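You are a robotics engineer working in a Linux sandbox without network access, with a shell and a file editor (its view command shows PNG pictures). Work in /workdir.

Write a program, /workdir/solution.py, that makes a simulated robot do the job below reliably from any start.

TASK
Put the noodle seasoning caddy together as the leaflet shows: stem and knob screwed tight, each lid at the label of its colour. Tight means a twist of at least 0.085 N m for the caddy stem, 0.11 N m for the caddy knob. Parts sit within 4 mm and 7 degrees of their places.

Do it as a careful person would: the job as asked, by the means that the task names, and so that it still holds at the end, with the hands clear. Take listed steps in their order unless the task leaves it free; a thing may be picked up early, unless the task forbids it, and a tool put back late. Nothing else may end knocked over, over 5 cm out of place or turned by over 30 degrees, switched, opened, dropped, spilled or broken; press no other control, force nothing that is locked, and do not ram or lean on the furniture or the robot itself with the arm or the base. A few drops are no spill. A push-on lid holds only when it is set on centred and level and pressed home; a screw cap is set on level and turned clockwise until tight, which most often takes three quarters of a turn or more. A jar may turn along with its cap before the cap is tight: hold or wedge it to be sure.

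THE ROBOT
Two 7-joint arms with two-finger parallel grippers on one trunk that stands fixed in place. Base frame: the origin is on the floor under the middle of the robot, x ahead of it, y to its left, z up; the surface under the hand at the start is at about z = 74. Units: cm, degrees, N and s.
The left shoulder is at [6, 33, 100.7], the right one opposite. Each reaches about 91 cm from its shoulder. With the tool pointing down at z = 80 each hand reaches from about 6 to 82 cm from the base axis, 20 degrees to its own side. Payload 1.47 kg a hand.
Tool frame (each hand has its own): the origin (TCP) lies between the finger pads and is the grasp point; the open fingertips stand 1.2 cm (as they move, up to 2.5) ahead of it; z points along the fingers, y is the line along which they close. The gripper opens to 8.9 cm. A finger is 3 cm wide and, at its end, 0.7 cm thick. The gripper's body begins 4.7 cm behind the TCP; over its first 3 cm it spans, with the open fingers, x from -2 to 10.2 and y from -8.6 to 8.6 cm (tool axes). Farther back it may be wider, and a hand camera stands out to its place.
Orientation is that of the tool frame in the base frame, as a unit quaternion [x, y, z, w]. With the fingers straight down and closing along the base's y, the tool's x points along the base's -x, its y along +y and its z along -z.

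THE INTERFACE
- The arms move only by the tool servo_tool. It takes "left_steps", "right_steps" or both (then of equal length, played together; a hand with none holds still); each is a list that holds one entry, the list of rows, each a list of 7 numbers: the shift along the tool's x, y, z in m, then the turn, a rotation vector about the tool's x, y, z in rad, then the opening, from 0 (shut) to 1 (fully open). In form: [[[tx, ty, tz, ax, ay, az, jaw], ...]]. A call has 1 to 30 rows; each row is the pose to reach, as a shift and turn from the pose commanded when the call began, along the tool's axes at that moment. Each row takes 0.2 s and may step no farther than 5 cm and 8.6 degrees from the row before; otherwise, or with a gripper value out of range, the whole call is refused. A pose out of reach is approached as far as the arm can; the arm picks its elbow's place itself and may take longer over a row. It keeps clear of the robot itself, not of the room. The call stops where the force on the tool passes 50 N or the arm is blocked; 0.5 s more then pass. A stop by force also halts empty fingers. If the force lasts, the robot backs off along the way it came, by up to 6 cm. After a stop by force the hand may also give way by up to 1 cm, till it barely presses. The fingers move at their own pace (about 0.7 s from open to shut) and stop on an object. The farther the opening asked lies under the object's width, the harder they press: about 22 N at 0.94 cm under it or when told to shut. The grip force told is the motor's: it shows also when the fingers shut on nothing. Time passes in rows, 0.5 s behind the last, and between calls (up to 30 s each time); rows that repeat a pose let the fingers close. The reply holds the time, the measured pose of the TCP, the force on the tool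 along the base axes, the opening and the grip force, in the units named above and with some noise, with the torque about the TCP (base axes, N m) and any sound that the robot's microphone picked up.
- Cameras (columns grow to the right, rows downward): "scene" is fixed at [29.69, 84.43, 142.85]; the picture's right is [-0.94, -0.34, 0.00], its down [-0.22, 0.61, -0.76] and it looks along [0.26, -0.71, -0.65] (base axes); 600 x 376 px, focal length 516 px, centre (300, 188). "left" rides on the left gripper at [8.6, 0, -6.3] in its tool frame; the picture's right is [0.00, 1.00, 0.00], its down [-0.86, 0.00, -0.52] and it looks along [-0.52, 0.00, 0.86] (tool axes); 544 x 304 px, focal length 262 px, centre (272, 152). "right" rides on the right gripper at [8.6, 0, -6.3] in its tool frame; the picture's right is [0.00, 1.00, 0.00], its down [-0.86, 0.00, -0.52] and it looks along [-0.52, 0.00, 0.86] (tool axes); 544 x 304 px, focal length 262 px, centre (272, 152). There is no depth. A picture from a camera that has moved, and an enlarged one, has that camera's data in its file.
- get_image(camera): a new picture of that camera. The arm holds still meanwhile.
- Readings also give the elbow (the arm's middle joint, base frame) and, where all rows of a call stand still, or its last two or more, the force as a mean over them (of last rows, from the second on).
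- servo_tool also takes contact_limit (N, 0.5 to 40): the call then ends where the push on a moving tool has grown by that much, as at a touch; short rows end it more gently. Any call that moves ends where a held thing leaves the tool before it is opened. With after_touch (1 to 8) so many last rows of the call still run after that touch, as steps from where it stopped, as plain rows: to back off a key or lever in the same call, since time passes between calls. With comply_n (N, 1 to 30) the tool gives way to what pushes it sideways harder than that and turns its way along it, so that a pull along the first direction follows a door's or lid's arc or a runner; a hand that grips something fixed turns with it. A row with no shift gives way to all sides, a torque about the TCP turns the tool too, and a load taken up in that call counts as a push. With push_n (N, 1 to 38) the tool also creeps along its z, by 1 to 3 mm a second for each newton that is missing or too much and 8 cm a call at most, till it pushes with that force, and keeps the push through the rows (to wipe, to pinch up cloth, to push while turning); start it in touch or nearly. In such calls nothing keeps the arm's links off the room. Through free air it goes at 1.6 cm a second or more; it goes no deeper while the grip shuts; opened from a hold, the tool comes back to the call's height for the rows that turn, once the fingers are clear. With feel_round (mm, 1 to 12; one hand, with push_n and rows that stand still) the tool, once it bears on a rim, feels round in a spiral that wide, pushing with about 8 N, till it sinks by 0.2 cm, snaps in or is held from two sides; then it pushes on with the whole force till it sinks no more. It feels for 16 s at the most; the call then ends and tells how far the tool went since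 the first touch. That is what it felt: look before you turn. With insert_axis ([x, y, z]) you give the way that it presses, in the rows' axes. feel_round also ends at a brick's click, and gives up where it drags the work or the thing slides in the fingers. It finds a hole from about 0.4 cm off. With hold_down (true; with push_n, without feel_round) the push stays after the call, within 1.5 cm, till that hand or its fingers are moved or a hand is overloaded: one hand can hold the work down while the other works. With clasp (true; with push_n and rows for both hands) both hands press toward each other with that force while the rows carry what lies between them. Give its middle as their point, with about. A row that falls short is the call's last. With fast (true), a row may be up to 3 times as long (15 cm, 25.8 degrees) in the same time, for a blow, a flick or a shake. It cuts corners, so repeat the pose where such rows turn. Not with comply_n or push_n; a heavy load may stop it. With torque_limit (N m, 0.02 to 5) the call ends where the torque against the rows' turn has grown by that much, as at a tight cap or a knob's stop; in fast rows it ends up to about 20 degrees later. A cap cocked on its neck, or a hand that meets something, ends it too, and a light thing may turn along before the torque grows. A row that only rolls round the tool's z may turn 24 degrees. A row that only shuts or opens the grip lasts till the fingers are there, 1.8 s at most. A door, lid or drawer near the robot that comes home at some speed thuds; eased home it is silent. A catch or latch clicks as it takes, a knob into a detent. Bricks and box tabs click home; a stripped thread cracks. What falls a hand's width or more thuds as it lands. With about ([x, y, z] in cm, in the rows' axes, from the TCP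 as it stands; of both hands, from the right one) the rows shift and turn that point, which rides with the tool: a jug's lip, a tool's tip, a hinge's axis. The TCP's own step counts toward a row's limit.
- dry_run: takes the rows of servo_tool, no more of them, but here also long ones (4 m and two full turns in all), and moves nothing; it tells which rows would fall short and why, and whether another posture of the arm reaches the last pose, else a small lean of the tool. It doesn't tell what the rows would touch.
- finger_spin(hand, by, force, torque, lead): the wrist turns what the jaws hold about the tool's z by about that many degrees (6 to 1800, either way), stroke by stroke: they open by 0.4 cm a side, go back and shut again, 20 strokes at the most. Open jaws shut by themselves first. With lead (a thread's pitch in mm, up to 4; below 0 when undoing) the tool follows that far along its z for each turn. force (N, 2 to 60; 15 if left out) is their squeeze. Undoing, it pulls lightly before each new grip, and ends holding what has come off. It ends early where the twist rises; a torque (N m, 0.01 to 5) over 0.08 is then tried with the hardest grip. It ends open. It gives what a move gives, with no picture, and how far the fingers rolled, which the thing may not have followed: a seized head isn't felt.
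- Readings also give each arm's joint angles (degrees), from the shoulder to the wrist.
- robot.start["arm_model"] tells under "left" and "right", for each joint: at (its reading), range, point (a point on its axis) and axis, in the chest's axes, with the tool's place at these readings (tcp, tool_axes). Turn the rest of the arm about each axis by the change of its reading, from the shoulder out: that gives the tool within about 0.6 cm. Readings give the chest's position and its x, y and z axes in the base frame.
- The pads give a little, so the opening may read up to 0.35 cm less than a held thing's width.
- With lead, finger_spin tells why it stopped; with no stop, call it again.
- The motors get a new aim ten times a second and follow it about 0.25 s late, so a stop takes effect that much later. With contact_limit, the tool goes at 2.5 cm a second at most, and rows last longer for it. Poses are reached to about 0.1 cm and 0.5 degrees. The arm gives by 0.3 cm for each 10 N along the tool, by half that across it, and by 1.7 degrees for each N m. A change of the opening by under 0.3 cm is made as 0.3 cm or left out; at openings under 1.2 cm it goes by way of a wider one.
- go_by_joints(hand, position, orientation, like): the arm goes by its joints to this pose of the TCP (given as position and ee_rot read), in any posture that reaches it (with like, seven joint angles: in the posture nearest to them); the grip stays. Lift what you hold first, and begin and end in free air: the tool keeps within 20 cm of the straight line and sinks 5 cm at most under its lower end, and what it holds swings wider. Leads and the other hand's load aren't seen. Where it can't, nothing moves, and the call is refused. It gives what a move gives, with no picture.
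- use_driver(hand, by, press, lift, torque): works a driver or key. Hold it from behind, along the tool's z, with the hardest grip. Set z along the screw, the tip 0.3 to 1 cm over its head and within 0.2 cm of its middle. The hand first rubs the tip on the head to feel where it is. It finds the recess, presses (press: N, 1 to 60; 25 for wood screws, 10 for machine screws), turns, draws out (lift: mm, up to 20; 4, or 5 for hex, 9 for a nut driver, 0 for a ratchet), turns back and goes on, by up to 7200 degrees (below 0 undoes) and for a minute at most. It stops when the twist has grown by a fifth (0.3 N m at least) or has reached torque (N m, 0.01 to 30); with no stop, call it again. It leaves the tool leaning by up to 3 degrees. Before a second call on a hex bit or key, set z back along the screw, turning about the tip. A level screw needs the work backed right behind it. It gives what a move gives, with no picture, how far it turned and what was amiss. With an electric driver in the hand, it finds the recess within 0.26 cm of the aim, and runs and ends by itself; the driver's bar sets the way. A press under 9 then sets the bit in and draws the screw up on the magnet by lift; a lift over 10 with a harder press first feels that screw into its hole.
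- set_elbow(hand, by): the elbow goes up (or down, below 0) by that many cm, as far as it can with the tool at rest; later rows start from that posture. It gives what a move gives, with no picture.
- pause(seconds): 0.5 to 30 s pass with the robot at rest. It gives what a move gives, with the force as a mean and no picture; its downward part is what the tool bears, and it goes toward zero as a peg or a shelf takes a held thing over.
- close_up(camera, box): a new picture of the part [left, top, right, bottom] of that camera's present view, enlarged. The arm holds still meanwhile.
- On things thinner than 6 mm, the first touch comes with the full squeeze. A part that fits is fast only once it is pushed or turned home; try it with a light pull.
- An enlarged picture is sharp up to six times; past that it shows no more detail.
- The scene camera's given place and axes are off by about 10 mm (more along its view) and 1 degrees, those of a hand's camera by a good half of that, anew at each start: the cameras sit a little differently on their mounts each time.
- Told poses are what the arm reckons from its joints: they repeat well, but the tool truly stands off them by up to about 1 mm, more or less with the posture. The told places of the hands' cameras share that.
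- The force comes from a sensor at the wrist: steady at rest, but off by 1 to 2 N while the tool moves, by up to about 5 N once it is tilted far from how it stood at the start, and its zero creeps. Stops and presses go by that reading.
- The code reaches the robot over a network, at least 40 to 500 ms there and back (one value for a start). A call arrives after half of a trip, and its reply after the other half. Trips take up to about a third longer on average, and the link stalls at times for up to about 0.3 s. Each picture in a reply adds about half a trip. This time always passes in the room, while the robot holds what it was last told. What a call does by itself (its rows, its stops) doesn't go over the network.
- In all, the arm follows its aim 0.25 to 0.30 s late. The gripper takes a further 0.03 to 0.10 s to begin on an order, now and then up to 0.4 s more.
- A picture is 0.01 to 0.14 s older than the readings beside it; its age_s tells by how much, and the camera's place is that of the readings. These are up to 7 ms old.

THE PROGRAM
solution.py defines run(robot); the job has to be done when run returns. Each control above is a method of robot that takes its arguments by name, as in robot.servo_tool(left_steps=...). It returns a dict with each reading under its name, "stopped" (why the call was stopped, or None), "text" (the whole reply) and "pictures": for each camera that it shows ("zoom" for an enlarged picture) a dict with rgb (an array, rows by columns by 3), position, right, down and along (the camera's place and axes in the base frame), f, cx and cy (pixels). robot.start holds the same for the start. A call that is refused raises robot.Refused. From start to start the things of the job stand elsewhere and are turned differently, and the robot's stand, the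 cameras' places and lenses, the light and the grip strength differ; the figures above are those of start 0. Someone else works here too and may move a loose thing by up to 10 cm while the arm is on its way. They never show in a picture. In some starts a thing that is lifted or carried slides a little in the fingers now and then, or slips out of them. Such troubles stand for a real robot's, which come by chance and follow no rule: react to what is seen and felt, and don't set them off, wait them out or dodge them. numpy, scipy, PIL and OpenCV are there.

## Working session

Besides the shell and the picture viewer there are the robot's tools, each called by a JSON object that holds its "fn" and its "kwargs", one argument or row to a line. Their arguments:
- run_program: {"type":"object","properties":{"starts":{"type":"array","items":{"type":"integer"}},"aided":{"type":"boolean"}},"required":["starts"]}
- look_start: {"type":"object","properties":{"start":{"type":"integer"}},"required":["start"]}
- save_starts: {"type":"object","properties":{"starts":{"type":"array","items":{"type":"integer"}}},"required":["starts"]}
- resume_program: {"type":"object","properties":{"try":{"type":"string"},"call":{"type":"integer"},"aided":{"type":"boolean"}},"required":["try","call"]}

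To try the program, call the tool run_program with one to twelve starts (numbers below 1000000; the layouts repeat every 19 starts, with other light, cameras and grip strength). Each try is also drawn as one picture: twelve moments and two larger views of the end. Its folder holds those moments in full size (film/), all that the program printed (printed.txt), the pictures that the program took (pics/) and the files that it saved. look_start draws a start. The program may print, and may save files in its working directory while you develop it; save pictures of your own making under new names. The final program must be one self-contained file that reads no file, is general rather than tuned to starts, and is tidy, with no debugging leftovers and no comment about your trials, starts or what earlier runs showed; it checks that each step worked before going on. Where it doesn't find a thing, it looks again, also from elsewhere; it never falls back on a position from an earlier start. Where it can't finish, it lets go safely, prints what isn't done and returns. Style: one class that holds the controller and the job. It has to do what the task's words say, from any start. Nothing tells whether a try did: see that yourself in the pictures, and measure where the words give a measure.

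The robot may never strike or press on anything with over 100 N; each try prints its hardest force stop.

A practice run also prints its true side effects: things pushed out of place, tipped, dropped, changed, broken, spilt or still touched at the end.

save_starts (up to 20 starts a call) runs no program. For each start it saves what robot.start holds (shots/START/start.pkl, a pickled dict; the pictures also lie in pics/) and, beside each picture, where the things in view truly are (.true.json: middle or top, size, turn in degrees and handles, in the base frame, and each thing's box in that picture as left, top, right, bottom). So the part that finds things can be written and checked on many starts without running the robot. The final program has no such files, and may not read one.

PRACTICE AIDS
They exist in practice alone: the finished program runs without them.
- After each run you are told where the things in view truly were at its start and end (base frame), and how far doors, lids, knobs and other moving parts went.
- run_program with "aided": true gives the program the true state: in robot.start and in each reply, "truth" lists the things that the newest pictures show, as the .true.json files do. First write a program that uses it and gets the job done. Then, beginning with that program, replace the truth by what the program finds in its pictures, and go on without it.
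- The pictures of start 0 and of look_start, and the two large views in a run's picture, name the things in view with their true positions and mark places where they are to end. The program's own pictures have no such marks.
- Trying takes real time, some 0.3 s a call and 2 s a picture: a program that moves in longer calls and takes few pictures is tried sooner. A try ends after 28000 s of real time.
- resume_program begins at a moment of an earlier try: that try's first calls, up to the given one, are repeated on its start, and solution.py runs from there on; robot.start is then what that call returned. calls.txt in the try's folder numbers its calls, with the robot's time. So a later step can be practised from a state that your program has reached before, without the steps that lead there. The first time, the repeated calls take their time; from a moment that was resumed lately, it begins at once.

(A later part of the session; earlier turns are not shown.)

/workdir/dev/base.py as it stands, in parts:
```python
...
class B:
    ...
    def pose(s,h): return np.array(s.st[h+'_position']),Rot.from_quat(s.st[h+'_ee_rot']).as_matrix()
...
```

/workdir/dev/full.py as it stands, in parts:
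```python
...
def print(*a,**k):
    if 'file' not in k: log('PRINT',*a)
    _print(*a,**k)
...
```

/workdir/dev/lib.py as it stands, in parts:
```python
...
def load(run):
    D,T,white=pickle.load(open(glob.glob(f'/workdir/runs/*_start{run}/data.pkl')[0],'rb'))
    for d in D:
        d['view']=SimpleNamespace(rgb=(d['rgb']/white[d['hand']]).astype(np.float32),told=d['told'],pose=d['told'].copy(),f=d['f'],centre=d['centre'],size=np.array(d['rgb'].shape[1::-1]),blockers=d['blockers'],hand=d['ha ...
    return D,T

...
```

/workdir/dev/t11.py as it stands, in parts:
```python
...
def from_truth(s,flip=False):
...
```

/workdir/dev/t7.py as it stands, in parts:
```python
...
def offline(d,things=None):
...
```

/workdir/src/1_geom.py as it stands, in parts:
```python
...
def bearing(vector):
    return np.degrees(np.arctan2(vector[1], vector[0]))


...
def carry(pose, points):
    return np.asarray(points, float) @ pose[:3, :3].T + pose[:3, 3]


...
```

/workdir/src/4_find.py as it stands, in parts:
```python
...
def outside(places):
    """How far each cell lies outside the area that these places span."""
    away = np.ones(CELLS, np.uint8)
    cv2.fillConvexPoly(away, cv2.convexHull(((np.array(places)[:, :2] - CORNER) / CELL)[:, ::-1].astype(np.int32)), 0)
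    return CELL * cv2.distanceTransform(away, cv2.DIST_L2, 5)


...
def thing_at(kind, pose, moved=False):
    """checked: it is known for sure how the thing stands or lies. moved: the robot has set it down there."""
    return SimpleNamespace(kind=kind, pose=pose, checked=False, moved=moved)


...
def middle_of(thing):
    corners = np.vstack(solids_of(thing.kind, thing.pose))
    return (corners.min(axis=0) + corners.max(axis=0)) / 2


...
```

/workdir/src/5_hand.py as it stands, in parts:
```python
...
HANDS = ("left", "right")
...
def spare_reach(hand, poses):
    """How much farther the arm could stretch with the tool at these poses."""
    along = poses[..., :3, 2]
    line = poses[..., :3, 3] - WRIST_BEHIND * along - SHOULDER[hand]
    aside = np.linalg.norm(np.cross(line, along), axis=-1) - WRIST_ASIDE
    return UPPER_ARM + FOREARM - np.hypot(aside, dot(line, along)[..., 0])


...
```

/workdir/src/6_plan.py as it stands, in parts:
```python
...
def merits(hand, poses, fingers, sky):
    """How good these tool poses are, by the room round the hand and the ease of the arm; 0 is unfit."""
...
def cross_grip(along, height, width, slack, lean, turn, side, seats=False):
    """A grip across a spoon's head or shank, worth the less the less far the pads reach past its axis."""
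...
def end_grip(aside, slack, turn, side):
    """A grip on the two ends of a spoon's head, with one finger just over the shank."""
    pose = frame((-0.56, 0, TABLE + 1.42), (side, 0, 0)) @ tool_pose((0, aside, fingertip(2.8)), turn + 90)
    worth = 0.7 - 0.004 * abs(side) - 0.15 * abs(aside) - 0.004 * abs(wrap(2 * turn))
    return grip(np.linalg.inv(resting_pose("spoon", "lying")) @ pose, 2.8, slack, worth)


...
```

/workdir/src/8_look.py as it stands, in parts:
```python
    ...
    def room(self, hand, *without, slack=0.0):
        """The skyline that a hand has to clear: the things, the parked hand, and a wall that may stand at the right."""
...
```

```bash
cd /workdir && cat > dev/t37.py <<'E'
import sys;sys.path.insert(0,'dev')
from t11 import *
def setup(s,P):
    d=from_truth(s);b=offline(d);b.loose=[t for t in b.loose if t.kind in('block','leaflet')]
    for seat in b.seats:seat.filled=seat.done=seat.kind!='spoon'
    t=thing_at('spoon',P);b.loose.append(t);b.beyond_parts=outside([middle_of(t)]+[p[:3,3] for k,p in d['things']]);return b,t
BAD=sum([pickle.load(open(f,'rb')) for f in sorted(glob.glob('dev/bad?.pkl'))],[])
if __name__=='__main__':
  rng=np.random.default_rng(1);G=[]
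  for index,spread in enumerate(rng.uniform(-1,1,(5000,5))):
    along, height, lean, skew, side = spread * (1.15, 0.7, 45, 30, 42)
    slack, turn = (0.9, skew / 2.5) if index % 3 == 0 else (1.8, skew)
    G+=[(g,(along,lean,turn,side)) for g in (cross_grip(along - 0.9, max(height, 0), 2.5, slack, lean, turn + 180 * (index % 2), side),cross_grip(1.9*along + 4.2, 0, 0.3, slack, lean, turn + 180 * (index % 2), side),end_grip(along, slack, turn / 2 + 180 * (index % 2), side)) if g.worth>.05]
  poses=np.array([g.pose for g,_ in G])
  for s,P in BAD:
    b,t=setup(s,P);print(s,P[:2,3],'bowl',carry(P,(0,0,-6))[:2],[(o.kind,o.pose[:2,3].round(),round(bearing(o.pose[:,0]))) for o in b.loose[:-1]])
    for h in HANDS:
        sky=b.room(h,t);T=P@poses;ok=np.flatnonzero(spare_reach(h,T)>.8);res=[]
        for i in ok:
            g=G[i][0];m=merits(h,T[i][None],g.fingers,sky)[0]
            if m>0:res.append((m*g.worth,g.width,np.array(G[i][1]),spare_reach(h,T[i])))
        res.sort(key=lambda r:-r[0]);print('  ',h,len(ok),len(res),[(round(r[0],2),r[1],r[2].round(1),round(r[3],1)) for r in res[:2]])
E
python dev/t37.py 2>&1 | sed 's/np.float64//g;s/array//g'
```

```text
12 [79.21 -7.89] bowl [ 79.31 -13.83] [('block', ([73., -8.]), -92)]
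   left 485 0 []
   right 2071 0 []
0 [74.97 -3.64] bowl [78.56 -8.37] [('block', ([ 70., -10.]), -90)]
   left 854 0 []
   right 2832 0 []
1 [76.65 -8.44] bowl [ 81.24 -12.22] [('block', ([70., -6.]), -90)]
   left 531 0 []
   right 3016 7 [((0.26), 0.3, ([-0.6,  7.9, 27.3,  9.6]), (1.3)), ((0.2), 0.3, ([-0.9, 11.9, 22.6, 11. ]), (2.9))]
1 [76.94 -6.64] bowl [79.93 -1.5 ] [('block', ([70., -6.]), -90)]
   left 1246 0 []
   right 2882 4 [((0.2), 2.5, ([  0.3,  23.4, -26.5,   8.4]), (1.8)), ((0.16), 2.5, ([  0.6,  23.2, -21.3,  10.5]), (0.9))]
6 [ 77.67 -14.82] bowl [80.02 -9.36] [('leaflet', ([84., 10.]), 8), ('block', ([ 72., -20.]), 90)]
   left 195 0 []
   right 3418 2 [((0.04), 0.3, ([  0.5,  15. , -25.9,  -5.8]), (0.9)), ((0.02), 0.3, ([ -0.3,   4.3, -24.8, -12.2]), (1.4))]
12 [ 84.09 -11.23] bowl [78.63 -8.89] [('block', ([73., -8.]), -92)]
   left 1 0 []
   right 239 1 [((0.02), 2.5, ([ -1.1, -20.9,   1.8, -22.2]), (1.6))]
17 [74.65 -0.34] bowl [72.17  5.06] [('block', ([70., -6.]), -90)]
   left 2125 0 []
   right 2531 0 []
```

```bash
cd /workdir && grep -H "DROP" runs/0*/log.txt | sed 's/runs\///;s/\/log.txt:/ /;s/ open.*//' | cut -c1-140; ls -d runs/0* | wc -l; grep -l "put together" runs/0*/log.txt | wc -l; awk -F'[][]' '$2>=570 && $2<=960' runs/019_start17/log.txt | cut -c1-170
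```

```text
015_start7 [603] DROP pot from [47.3  39.55 74.  ] at [47.29 39.54 92.27]
015_start7 [1349] DROP spoon from [68.75 -3.19 75.24] at [68.74 -3.14 82.56]
015_start7 [1497] DROP spoon from [60.5   0.82 75.24] at [60.45  0.84 78.45]
016_start1 [1077] DROP spoon after 2.3s from [68.71  5.13 75.25] at [68.74  5.03 80.02]
016_start15 [1319] DROP spoon after 2.5s from [ 48.14 -12.23  75.24] at [ 48.22 -12.22  81.08]
016_start5 [587] DROP pot after 3.1s from [38.36 47.26 74.  ] at [38.33 47.27 83.06]
016_start6 [617] DROP pot after 4.2s from [58.7  48.64 74.  ] at [58.7  48.68 88.28]
016_start6 [721] DROP pot after 3.3s from [71.19 26.91 74.  ] at [71.18 26.86 84.11]
016_start6 [910] DROP pot after 9.5s from [73.99 51.53 76.7 ] at [67.74 39.09 79.29]
017_start17 [732] DROP pot after 6.0s from [74.22 44.21 74.  ] at [73.16 43.83 92.67]
017_start17 [1296] DROP yellow after 2.6s from [47.81  9.48 74.  ] at [47.77  9.58 80.24]
017_start17 [1846] DROP yellow after 116.7s from [47.9   9.23 74.  ] at [47.89  9.27 78.68]
017_start17 [3444] DROP yellow after 7.3s from [50.42  5.18 74.  ] at [51.38 12.45 93.47]
017_start5 [988] DROP spoon after 2.1s from [ 51.02 -18.92  75.24] at [ 50.95 -18.88  80.44]
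017_start5 [1224] DROP spoon after 2.8s from [ 60.68 -18.11  75.24] at [ 60.64 -18.09  83.2 ]
019_start17 [582] DROP pot after 5.9s from [42.35 59.94 74.  ] at [42.31 59.97 92.55]
019_start17 [765] DROP pot after 4.1s from [53.13 51.46 80.81] at [54.92 52.99 83.89]
019_start17 [1129] DROP red after 4.5s from [55.64 -2.1  74.  ] at [55.63 -2.12 87.42]
021_start21 [1148] DROP spoon after 2.9s from [39.71 -9.12 75.28] at [39.64 -9.1  83.54]
021_start25 [948] DROP spoon after 2.4s from [72.39  8.63 75.24] at [72.34  8.63 81.66]
021_start28 [165] DROP stem after 2.0s from [57.97 -4.28 74.  ] at [57.94 -4.27 78.75]
021_start28 [1093] DROP spoon after 2.8s from [38.81 -9.25 75.24] at [38.75 -9.24 83.67]
021_start29 [1014] DROP spoon after 8.5s from [26.49 14.26 75.24] at [ 26.44  14.26 100.76]
021_start30 [1074] DROP spoon after 4.8s from [62.86  0.08 75.24] at [62.93  0.09 90.23]
023_start28 [924] DROP spoon after 4.1s from [ 46.29 -22.11  75.24] at [ 46.27 -22.13  88.68]
023_start29 [201] DROP stem after 2.2s from [56.65  8.36 74.  ] at [56.67  8.37 79.3 ]
66
26
[582] DROP pot after 5.9s from [42.35 59.94 74.  ] at [42.31 59.97 92.55] open 0.0 stopped in row 24 (left hand): the held thing left the tool; the commanded pose is now 
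[582] PRINT Setback: the pot has left the fingers
[612]   tray [42, 49] True 0.78 (array([57.72, 27.49]), np.float64(80.5), None)
[612]   seats DD------------
[612] recognise [42, 49] missing [] tray(58,27) leaflet(85,28) block(70,-6) red(56,-2) yellow(48,9) green(62,9) blue(52,-17) pot(53,51) pot(63,62) pot(74,44) pot(77,34) s
[637] PRINT feels_open False
[637]   inspect pot 51 upturned [52.71 51.1  80.81] axis [ 0. -0. -1.] 0.75 err [-0.08 -0.01  0.01]
[637] PLAN pot stan [63.33 62.43] left SEAT [62.7  31.05] worth 0.79 w 5.4 open 7.6 z 80.1 yaw -40 lean [-20.  17.] call 201
[647]   refit pot [53] True 0.67 [63.47 62.32 74.  ] err [ 0.17 -0.18  0.  ]
[670]   load 54 0.80 d [-0.24  0.09  0.1 ] tilt 0.0 w 5.32 err [-0.07 -0.08 -0.01]
[670]   tray [55] True 0.63 (array([57.7 , 27.59]), np.float64(80.6), array([-0.1 , -0.01,  0.  ]))
[678]   down True [62.75 31.19 75.6 ] [-0.2, 0.2, -0.6]
[681]   down True [62.71 31.16 75.6 ] [0.1, 0.3, -0.4]
[681]   press (9,) {} [62.71 31.16 75.6 ] [0.1, 0.3, -0.4]
[684] PLAN pot stan [74.23 43.91] left SEAT [61.26 22.61] worth 0.78 w 5.4 open 7.6 z 80.1 yaw 100 lean [  5. -26.] call 222
[696]   refit pot [57] True 0.59 [74.23 44.18 74.  ] err [-0.07  0.18  0.  ]
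[725]   load 58 0.52 d [-0.18 -0.09  0.24] tilt 0.0 w 5.28 err [-0.21  0.32  0.41]
[725]   tray [59] True 0.75 (array([57.76, 27.68]), np.float64(80.6), array([-0.04,  0.08,  0.  ]))
[729]   down True [61.31 22.82 77.24] [-0.1, 0.6, -0.7]
[732]   wiggle stopped in row 5 (left hand): it sank and bears again, or is held from two sides; the commanded pose is now the measured one [61.27 22.78 76.08] [-0.1, 0.4
[734]   down True [61.3  22.79 76.08] [0.0, 0.3, -0.4]
[734]   press (9,) {} [61.3  22.79 76.08] [0.0, 0.3, -0.4]
[738] PLAN pot uptu [52.71 51.1 ] left SHIFT [63. 57.] worth 0.76 w 5.4 open 7.6 z 79.7 yaw 55 lean [-28. -41.] call 245
[752]   refit pot [61] True 0.50 [53.13 51.46 80.81] err [0.34 0.36 0.01]
[765] DROP pot after 4.1s from [53.13 51.46 80.81] at [54.92 52.99 83.89] open 0.0 stopped in row 8 (left hand): the held thing left the tool; the commanded pose is now t
[765] PRINT Setback: the pot has left the fingers
[798]   tray [62, 69] True 0.79 (array([57.76, 27.46]), np.float64(80.6), array([-0.04, -0.14,  0.  ]))
[798]   seats DDD-D---------
[798] recognise [62, 69] missing [] tray(58,27) leaflet(85,28) block(70,-6) red(56,-2) yellow(48,9) green(62,9) blue(52,-17) pot(77,34) pot(57,49) spoon(71,17) spoon(70,2
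[824] PRINT feels_open False
[824]   inspect pot 71 upturned [56.79 49.24 80.8 ] axis [ 0. -0. -1.] 0.62 err [-0.01  0.04 -0.  ]
[824] PLAN pot uptu [56.79 49.24] left SHIFT [63. 57.] worth 0.74 w 5.4 open 7.6 z 79.7 yaw 70 lean [-17. -47.] call 290
[832]   refit pot [73] True 0.50 [56.61 48.42 80.8 ] err [-0.19 -0.78 -0.  ]
[849]   load 74 0.55 d [0.2  0.07 0.03] tilt 0.0 w 5.32 err [ 0.    0.25 -0.71]
[855]   down False [62.98 57.   75.94] [-0.6, 0.9, 0.2]
[871]   inspect pot 76 lying [63.08 56.71 76.78] axis [-0.5   0.87 -0.01] 0.83 err [-0.01 -0.04  0.04]
[871] PLAN pot lyin [63.08 56.71] left SHIFT [72. 51.] worth 0.89 w 5.4 open 7.6 z 78.0 yaw 120 lean [ 21. -37.] call 312
[884]   refit pot [78] True 0.66 [63.04 56.78 76.78] err [-0.05  0.03  0.04]
[899]   load 79 0.86 d [ 1.22 -0.01  1.16] tilt 16.8 w 5.32 err [0.01 0.52 0.08]
[905]   down True [72.03 51.03 74.37] [0.2, 0.9, 0.2]
[932] PRINT feels_open True
[932]   inspect pot 81 standing [71.98 49.45 74.02] axis [-0.   -0.01  1.  ] 0.81 err [-0.03 -0.07  0.02]
[932] PLAN pot stan [71.98 49.45] left SEAT [54.2  32.44] worth 0.70 w 5.4 open 7.6 z 80.1 yaw 103 lean [  6. -25.] call 337
[940]   refit pot [83] True 0.62 [71.93 49.7  74.02] err [-0.08  0.18  0.02]
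[960]   load 84 0.77 d [-0.23 -0.06  0.17] tilt 0.0 w 5.4 err [-0.09 -0.09  0.  ]
[960]   tray [85] True 0.74 (array([57.8 , 27.52]), np.float64(80.7), array([ 0.  , -0.08,  0.  ]))
```

```bash
cd /workdir && cat mk.sh && wc -l src/*.py && cat src/1_geom.py src/2_shapes.py src/3_vision.py
```

```text
#!/bin/sh
cd /workdir; cat src/[1-9]_*.py "$@" > solution.py; cd /tmp; python -c "import runpy;runpy.run_path('/workdir/solution.py')['run']"
   89 src/1_geom.py
   74 src/2_shapes.py
  217 src/3_vision.py
  296 src/4_find.py
  117 src/5_hand.py
  178 src/6_plan.py
  196 src/7_robot.py
  200 src/8_look.py
  345 src/9_job.py
 1712 total
"""Puts the noodle seasoning caddy together: stem, knob, pots, lids, spoons.

Every part is found by matching its known shape to the hand cameras' pictures. Grasps are
chosen with a model of the hand, so that it keeps clear of everything else on the table.
Lengths are in cm, angles in degrees, forces in N and torques in N m.
"""
from collections import Counter
from functools import cache
from types import SimpleNamespace

import cv2
import numpy as np
from scipy.optimize import least_squares, linear_sum_assignment
from scipy.spatial.transform import Rotation

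UP = np.array([0.0, 0.0, 1.0])
TABLE = 74.0


# ---------------------------------------------------------------- geometry

def unit(vector):
    return vector / np.maximum(np.linalg.norm(vector, axis=-1, keepdims=True), 1e-9)


def dot(a, b):
    return (a * b).sum(axis=-1, keepdims=True)


def heading(angle):
    return np.array([np.cos(np.radians(angle)), np.sin(np.radians(angle)), 0.0])


def bearing(vector):
    return np.degrees(np.arctan2(vector[1], vector[0]))


def wrap(angle):
    return (angle + 180) % 360 - 180


def gap(a, b):
    """Distance between two points as seen from above."""
    return np.hypot(a[0] - b[0], a[1] - b[1])


def frame(position=(0, 0, 0), turn=(0, 0, 0)):
    """A pose as a 4 x 4 matrix, from a position and a rotation vector."""
    pose = np.eye(4)
    pose[:3, :3] = cv2.Rodrigues(np.radians(np.asarray(turn, float)))[0]
    pose[:3, 3] = position
    return pose


def carry(pose, points):
    return np.asarray(points, float) @ pose[:3, :3].T + pose[:3, 3]


def shifted(pose, shift):
    return frame(shift) @ pose


def angle_between(a, b):
    return np.degrees(np.arccos(np.clip(unit(a) @ unit(b), -1, 1)))


def tool_pose(position, yaw, lean=(0, 0)):
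    """The tool pointing down with its camera toward yaw, its fingers then swung toward lean."""
    return frame(position, (lean[1], -lean[0], 0)) @ frame(turn=yaw * UP) @ np.diag([1, -1, -1, 1])


def yaw_and_lean(pose):
    lean = unit(pose[:2, 2]) * angle_between(pose[:3, 2], -UP)
    return bearing((frame(turn=(-lean[1], lean[0], 0)) @ pose)[:3, 0]), lean


def circle(radius, z, count=32):
    angles = np.linspace(0, 2 * np.pi, count, endpoint=False)
    return np.column_stack([radius * np.cos(angles), radius * np.sin(angles), np.full(count, z)])


def lathe(*profile):
    """The corners of a convex turned piece, from (radius, z) pairs."""
    return np.vstack([circle(radius, z) for radius, z in profile])


def lattice(xs, ys, zs):
    return np.array([[x, y, z] for x in xs for y in ys for z in zs], float)

# ---------------------------------------------------------------- the parts

PAINTS = ("red", "yellow", "green", "blue")
PARTS = ("stem", "knob", *["pot"] * 4, *PAINTS, *["spoon"] * 4)
TRAY_TOP, STEM_SHOULDER, POT_HEIGHT, LID_PLUG, LID_HEIGHT = 1.6, 11.5, 6.8, 0.7, 1.6
SPOON_LENGTH, SPOON_HEAD = 7.0, 2.0
RINGS = lattice((-4.33, 4.33), (-4.33, 4.33), [TRAY_TOP])
LABELS = lattice((-4.3, 4.3), (-8.5, 8.5), [TRAY_TOP])
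LEAFLET_FACE = frame(turn=(0, -62, 0))
LEAFLET_PLAN = carry(LEAFLET_FACE, [(1.2, -10.8, 0), (1.2, -19.9, 0), (10.4, -19.9, 0), (10.4, -10.8, 0)])


def shape(solids, marks=()):
    """Convex solids and flat outlines with their colours. An outline has its colour on its left."""
    return SimpleNamespace(solids=solids, marks=marks)


def lid_shape(paint):
    return shape([(paint, lathe((2.15, 0), (2.35, 0.2), (2.35, LID_PLUG))),
                  (paint, lathe((2.75, LID_PLUG), (2.75, 1.5), (2.65, LID_HEIGHT)))],
                 [("hole", circle(0.93, 1.45))])


SHAPES = {
    "tray": shape([("wood", lattice((-9.03, 9.03), (-9.84, 9.84), (0.8, 1.2)))],
                  [("shine", bead + ring) for ring in RINGS for bead in (circle(3.14, 1.2), circle(2.84, 0.95)[::-1])]),
    "block": shape([("wood", lattice((-9, 9), (-3, 3), (0, 7.8)))]),
    "leaflet": shape([("paper", np.array([(x, y, z) for x, z in ((0, 0), (14, 26.5), (19.3, 0)) for y in (-21, 21)]))],
                     [("wood", LEAFLET_PLAN[::-1])]),
    "stem": shape([("metal", lathe((1.4, 0), (1.4, 0.35))),
                   ("metal", lathe((0.8, 0.35), (0.8, STEM_SHOULDER))),
                   ("metal", lathe((0.28, STEM_SHOULDER), (0.28, 12.4)))]),
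    "knob": shape([("wood", lathe((1.2, 0), (1.2, 1.0))),
                   ("wood", lathe((1.2, 1.0), (1.8, 1.5), (1.8, 2.9), (1.3, 3.4)))]),
    "pot": shape([("glass", lathe((2.7, 0), (2.7, POT_HEIGHT)))],
                 [("glass", circle(2.45, POT_HEIGHT)[::-1])]),
    "spoon": shape([("wood", lathe((1.25, 0), (1.25, 1.7), (0.95, SPOON_HEAD))),
                    ("wood", lathe((0.6, -0.8), (0.85, -0.55), (0.85, 0))),
                    ("metal", lathe((0.16, -5.1), (0.16, -0.8))),
                    ("metal", lathe((0.2, -SPOON_LENGTH), (0.55, -6.75), (0.73, -6.2), (0.62, -5.65), (0.2, -5.1)))]),
    **{paint: lid_shape(paint) for paint in PAINTS},
}


# How a part lies on its side: the height of its origin, and how steeply its axis rises.
# A lid doesn't stay so, but tips over to stand the right way up.
LYING = {"spoon": (1.24, 8), "stem": (1.42, -3), "knob": (1.8, 0), "pot": (2.7, 0), **dict.fromkeys(PAINTS, (3.2, 15))}
STANCES = {"spoon": ["lying"], "stem": ["standing", "lying"], "knob": ["standing", "lying", "upturned"],
           "pot": ["standing", "lying", "upturned"], **dict.fromkeys(PAINTS, ["standing", "upturned"])}


def corners_of(kind):
    return np.vstack([solid for _, solid in SHAPES[kind].solids])


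def turned_over(kind):
    """The half turn that swaps a part's two ends."""
    return frame(corners_of(kind)[:, 2].max() * UP, (180, 0, 0))


def resting_pose(kind, stance, x=0, y=0, yaw=0):
    """How a thing rests on the table. One that lies has its lower end toward yaw."""
    pose = frame((x, y, TABLE), yaw * UP)
    if stance == "lying":
        height, slope = LYING[kind]
        return pose @ frame(height * UP, (0, slope - 90, 0))
    return pose @ turned_over(kind) if stance == "upturned" else pose


def stance_of(thing):
    if thing.kind == "spoon" or abs(thing.pose[2, 2]) < 0.7:
        return "lying"
    return "standing" if thing.pose[2, 2] > 0 else "upturned"

# ---------------------------------------------------------------- seeing

HUES = {"red": (-2, 11), "wood": (24, 13), "yellow": (50, 10), "green": (125, 40), "blue": (215, 25)}


def ramp(value, low, high):
    return np.clip((value - low) / (high - low), 0, 1)


def likeness(colour, rgb):
    """How much each pixel looks like the colour, from 0 to 1. The bare table reads (1, 1, 1)."""
    hue, _, most = cv2.split(cv2.cvtColor(rgb, cv2.COLOR_RGB2HSV))
    least = rgb.min(axis=-1)
    saturation = (most - least) / (most + 0.06)
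    if colour == "glass":
        red, green, blue = cv2.split(rgb)
        tint = np.minimum(green - (red + blue) / 2, green - red) / (green + 0.2)
        return ramp(tint, 0.008, 0.035) * ramp(saturation, 0.45, 0.3)
    if colour == "ink":
        return ramp(least, 0.8, 0.45)
    if colour in ("metal", "shine", "paper"):
        return ramp(saturation, 0.45, 0.25) * ramp(least, 0.15, 0.4)
    if colour == "hole":
        return ramp(most, 0.9, 0.3)
    middle, spread = HUES[colour]
    return ramp(abs(wrap(hue - middle)), spread + 3, spread - 3) * ramp(saturation, 0.25, 0.45)


def table_colour(rgb):
    """The commonest bright and pale colour in a picture."""
    pixels = rgb[::4, ::4].reshape(-1, 3).astype(float)
    pale = np.ptp(pixels, axis=1) < 0.4 * pixels.max(axis=1)
    return np.median(pixels[pale & (pixels[:, 1] > np.median(pixels[:, 1]))], axis=0)


def make_view(picture, hand, white, mount, blockers):
    """A picture with its colour cast taken out. blockers are the solids of the hand that it may show."""
    told = frame(picture["position"])
    told[:3, :3] = np.column_stack([picture["right"], picture["down"], picture["along"]])
    rgb = np.minimum(picture["rgb"] / white, 250 / white.max()).astype(np.float32)
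    return SimpleNamespace(rgb=rgb, told=told, pose=told @ mount,
                           f=picture["f"], centre=np.array([picture["cx"], picture["cy"]]) - 0.5,
                           size=np.array(picture["rgb"].shape[1::-1]), blockers=blockers, hand=hand, maps={})


def project(view, points, camera=None):
    camera = view.pose if camera is None else camera
    local = (points - camera[:3, 3]) @ camera[:3, :3]
    return view.centre + view.f * local[..., :2] / np.maximum(local[..., 2:], 0.5)


def pixels_per_cm(view, point):
    return view.f / max((point - view.pose[:3, 3]) @ view.pose[:3, 2], 0.5)


def in_picture(view, pixels, margin=0):
    return ((pixels >= margin) & (pixels <= view.size - 1 - margin)).all(axis=-1)


def in_front(view, solid):
    """The corners of what lies in front of the camera of a convex solid."""
    depth = (solid - view.pose[:3, 3]) @ view.pose[:3, 2] - 0.5
    seen = depth >= 0
    share = depth[seen, None] / (depth[seen, None] - depth[~seen])
    cuts = solid[seen, None] + share[..., None] * (solid[~seen] - solid[seen, None])
    return np.vstack([solid[seen], cuts.reshape(-1, 3)])


def cover(view, solids, margin=0):
    """For each pixel the top of the highest of these solids that it shows, or 0; margin widens them."""
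    tops = np.zeros(view.size[::-1], np.float32)
    for solid in sorted(solids, key=lambda solid: solid[:, 2].max()):
        corners = in_front(view, solid)
        if len(corners):
            hull = cv2.convexHull(np.round(project(view, corners).clip(-2e4, 2e4)).astype(np.int32))
            cv2.fillConvexPoly(tops, hull, solid[:, 2].max())
            cv2.polylines(tops, [hull], True, solid[:, 2].max(), int(2 * margin + 1))
    return tops


def solids_of(kind, pose):
    return [carry(pose, solid) for _, solid in SHAPES[kind].solids]


def hidden_under(view, kind, pose, hiders):
    """For each pixel the height under which the hand, or a solid that isn't behind the thing, hides it."""
    ray, margin = pose[:3, 3] - view.pose[:3, 3], 1 + view.f / 150
    farthest = (np.vstack(solids_of(kind, pose)) @ ray).max()
    nearer = [solid for solid in hiders if (solid @ ray).min() < farthest]
    return 2 * cover(view, view.blockers, margin) + cover(view, nearer, margin)


def outline(view, kind, pose, tops):
    """Points of a thing that should show as edges: places in its frame, picture normals, colours.

    tops holds for each pixel the height under which something else hides it.
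    """
    form = SHAPES[kind]
    spacing = max(2.5, 0.15 * pixels_per_cm(view, pose[:3, 3]))
    flat = [project(view, solid).astype(np.float32) for solid in solids_of(kind, pose)]
    orders = [cv2.convexHull(pixels, clockwise=True, returnPoints=False)[:, 0] for pixels in flat]
    loops = [(colour, solid[order]) for (colour, solid), order in zip(form.solids, orders)]
    found = []
    for index, (colour, loop) in enumerate(loops + list(form.marks)):
        loop = np.vstack([loop, loop[:1]])
        steps = np.diff(project(view, carry(pose, loop)), axis=0)
        run = np.r_[0, np.cumsum(np.linalg.norm(steps, axis=1))]
        stations = np.linspace(0, run[-1], int(np.clip(run[-1] / spacing, 8, 160)), endpoint=False)
        points = np.column_stack([np.interp(stations, run, column) for column in loop.T])
        edges = np.minimum(np.searchsorted(run, stations, "right") - 1, len(steps) - 1)
        normals = unit(steps[edges] @ [[0, 1], [-1, 0]])
        places = carry(pose, points)
        pixels = project(view, places)
        keep = in_picture(view, pixels, 2)
        keep[keep] = tops[tuple(np.round(pixels[keep]).astype(int).T[::-1])] < places[keep, 2] + 0.15
        for other, order in enumerate(orders):
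            if other != index < len(loops):
                keep[keep] = [cv2.pointPolygonTest(flat[other][order], tuple(pixel), True) < -0.5
                              for pixel in pixels[keep] + normals[keep]]
        if keep.any():
            found.append((points[keep], normals[keep], colour))
    return found


def edge_strength(view, pixels, normals, colour, reach):
    """For each pixel, how much of an edge of that colour lies at each half pixel along its normal."""
    offsets = np.arange(-2 * reach - 5, 2 * reach + 6) / 2
    places = (pixels[:, None] + offsets[:, None] * normals[:, None]).astype(np.float32)
    side = (0.7 * normals @ [[0, 1], [-1, 0]]).astype(np.float32)[:, None]
    rgb = sum(cv2.remap(view.rgb, places + k * side, None, cv2.INTER_LINEAR, borderMode=cv2.BORDER_REPLICATE)
              for k in (-1, 0, 1)) / 3
    change = rgb[:, 6:-4] - rgb[:, 4:-6]
    alike = likeness(colour, rgb)
    inner, outer = np.maximum(alike[:, :-10], alike[:, 2:-8]), np.minimum(alike[:, 10:], alike[:, 8:-2])
    if colour in ("metal", "paper"):
        return np.abs(change).max(axis=2) * (0.3 + 0.7 * inner)
    if colour == "shine":
        return np.maximum(-change.min(axis=2), 0) * (0.15 + 0.85 * inner * (1 - outer))
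    if colour == "hole":
        return np.maximum(change.max(axis=2), 0)
    if colour == "glass":
        tint = np.maximum(change[..., 0] - 0.6 * change[..., 1], 0) * 4 * (0.15 + 0.85 * inner)
        return np.maximum(tint, 0.4 * np.abs(change).min(axis=2))
    return np.abs(change).max(axis=2) * (0.1 + 0.9 * inner * (1 - outer))


def fit(views, kind, pose, freedoms, hiders=()):
    """Moves a thing until its outline lies on the edges in the views.

    freedoms holds one row for each way it may move: the likely shift and turn (base axes, about
    its origin). Gives the pose, the matches, and the share of the outline that found an edge: all
    told (support), and with its points counted by how much they tell about the freedoms (proof).
    """
    freedoms = np.asarray(freedoms, float)

    def placed(amounts):
        motion = amounts @ freedoms
        result = frame(turn=motion[3:]) @ pose
        result[:3, 3] = pose[:3, 3] + motion[:3]
        return result

    views = [view for view in views if in_picture(view, project(view, pose[:3, 3]), -60)]
    masks = [hidden_under(view, kind, pose, hiders) for view in views]
    amounts = np.zeros(len(freedoms))
    trials = np.random.default_rng(0).normal(size=(1200, len(freedoms))).clip(-2.5, 2.5)
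    for doubt in (1.0, 0.35, 0.1, 0.0, 0.0):
        here, nudged = placed(amounts), [placed(amounts + 0.01 * way) for way in np.eye(len(freedoms))]
        groups = []
        for view, mask in zip(views, masks):
            for points, normals, colour in outline(view, kind, here, mask):
                pixels = project(view, carry(here, points))
                slopes = np.column_stack([((project(view, carry(other, points)) - pixels) * normals).sum(axis=1)
                                          for other in nudged]) / 0.01
                groups.append((view, points, normals, colour, pixels, slopes))
        if sum(len(group[1]) for group in groups) < 12:
            return SimpleNamespace(pose=pose, support=0.0, proof=0.0, matches=[])
        slopes = np.vstack([group[5] for group in groups])
        typical = np.percentile(np.linalg.norm(slopes, axis=1), 80)
        reach = int(min(2.5 * doubt * typical, 70)) + 3
        strength = np.vstack([edge_strength(view, pixels, normals, colour, reach)
                              for view, _, normals, colour, pixels, _ in groups]).astype(np.float32)
        rows = np.arange(len(strength))
        if doubt:
            votes = cv2.GaussianBlur(strength / (strength + 0.08), (0, 1), max(1.0, 0.5 * doubt * typical))
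            votes[:, [0, -1]] = np.median(votes)
            every = rows[::1 + len(rows) // 600]
            columns = np.round(2 * (doubt * trials @ slopes[every].T + reach)).astype(int).clip(0, 4 * reach)
            scores = votes[every, columns].mean(axis=1) * (1 - 0.01 * ((amounts + doubt * trials) ** 2).mean(axis=1))
            amounts = amounts + doubt * trials[np.argsort(scores)[-5:]].mean(axis=0)
            continue
        peak = 1 + (strength * np.hanning(4 * reach + 9)[4:-4])[:, 1:-1].argmax(axis=1)
        before, top, after = (strength[rows, peak + k] for k in (-1, 0, 1))
        offsets = (peak + ((after - before) / (2 * np.maximum(2 * top - before - after, 1e-4))).clip(-1, 1)) / 2 - reach
        weights = top / (top + 0.05)
        step = least_squares(lambda s: np.r_[weights * (slopes @ s - offsets), 0.5 * (amounts + s)],
                             0 * amounts, loss="cauchy", f_scale=0.6).x
        amounts = amounts + step
    good = (np.abs(slopes @ step - offsets) < 1.5) & (top > 0.025)
    matches, first = [], 0
    for view, points, normals, _, pixels, _ in groups:
        span = slice(first, first + len(points))
        first += len(points)
        seen = pixels + offsets[span, None] * normals
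        matches.append((view, points[good[span]], normals[good[span]], seen[good[span]]))
    proof = np.mean((good * weights) @ abs(slopes) / (abs(slopes).sum(axis=0) + 1e-6))
    return SimpleNamespace(pose=placed(amounts), support=good.mean(), proof=proof, matches=matches)


def on_table(shift, turn=0.0):
    """The freedoms of a thing that may slide and turn on the table."""
    return np.diag([shift, shift, 0, 0, 0, turn])[[0, 1, 5] if turn else [0, 1]]


def anyhow(shift, turn):
    return np.diag([shift] * 3 + [turn] * 3)
```

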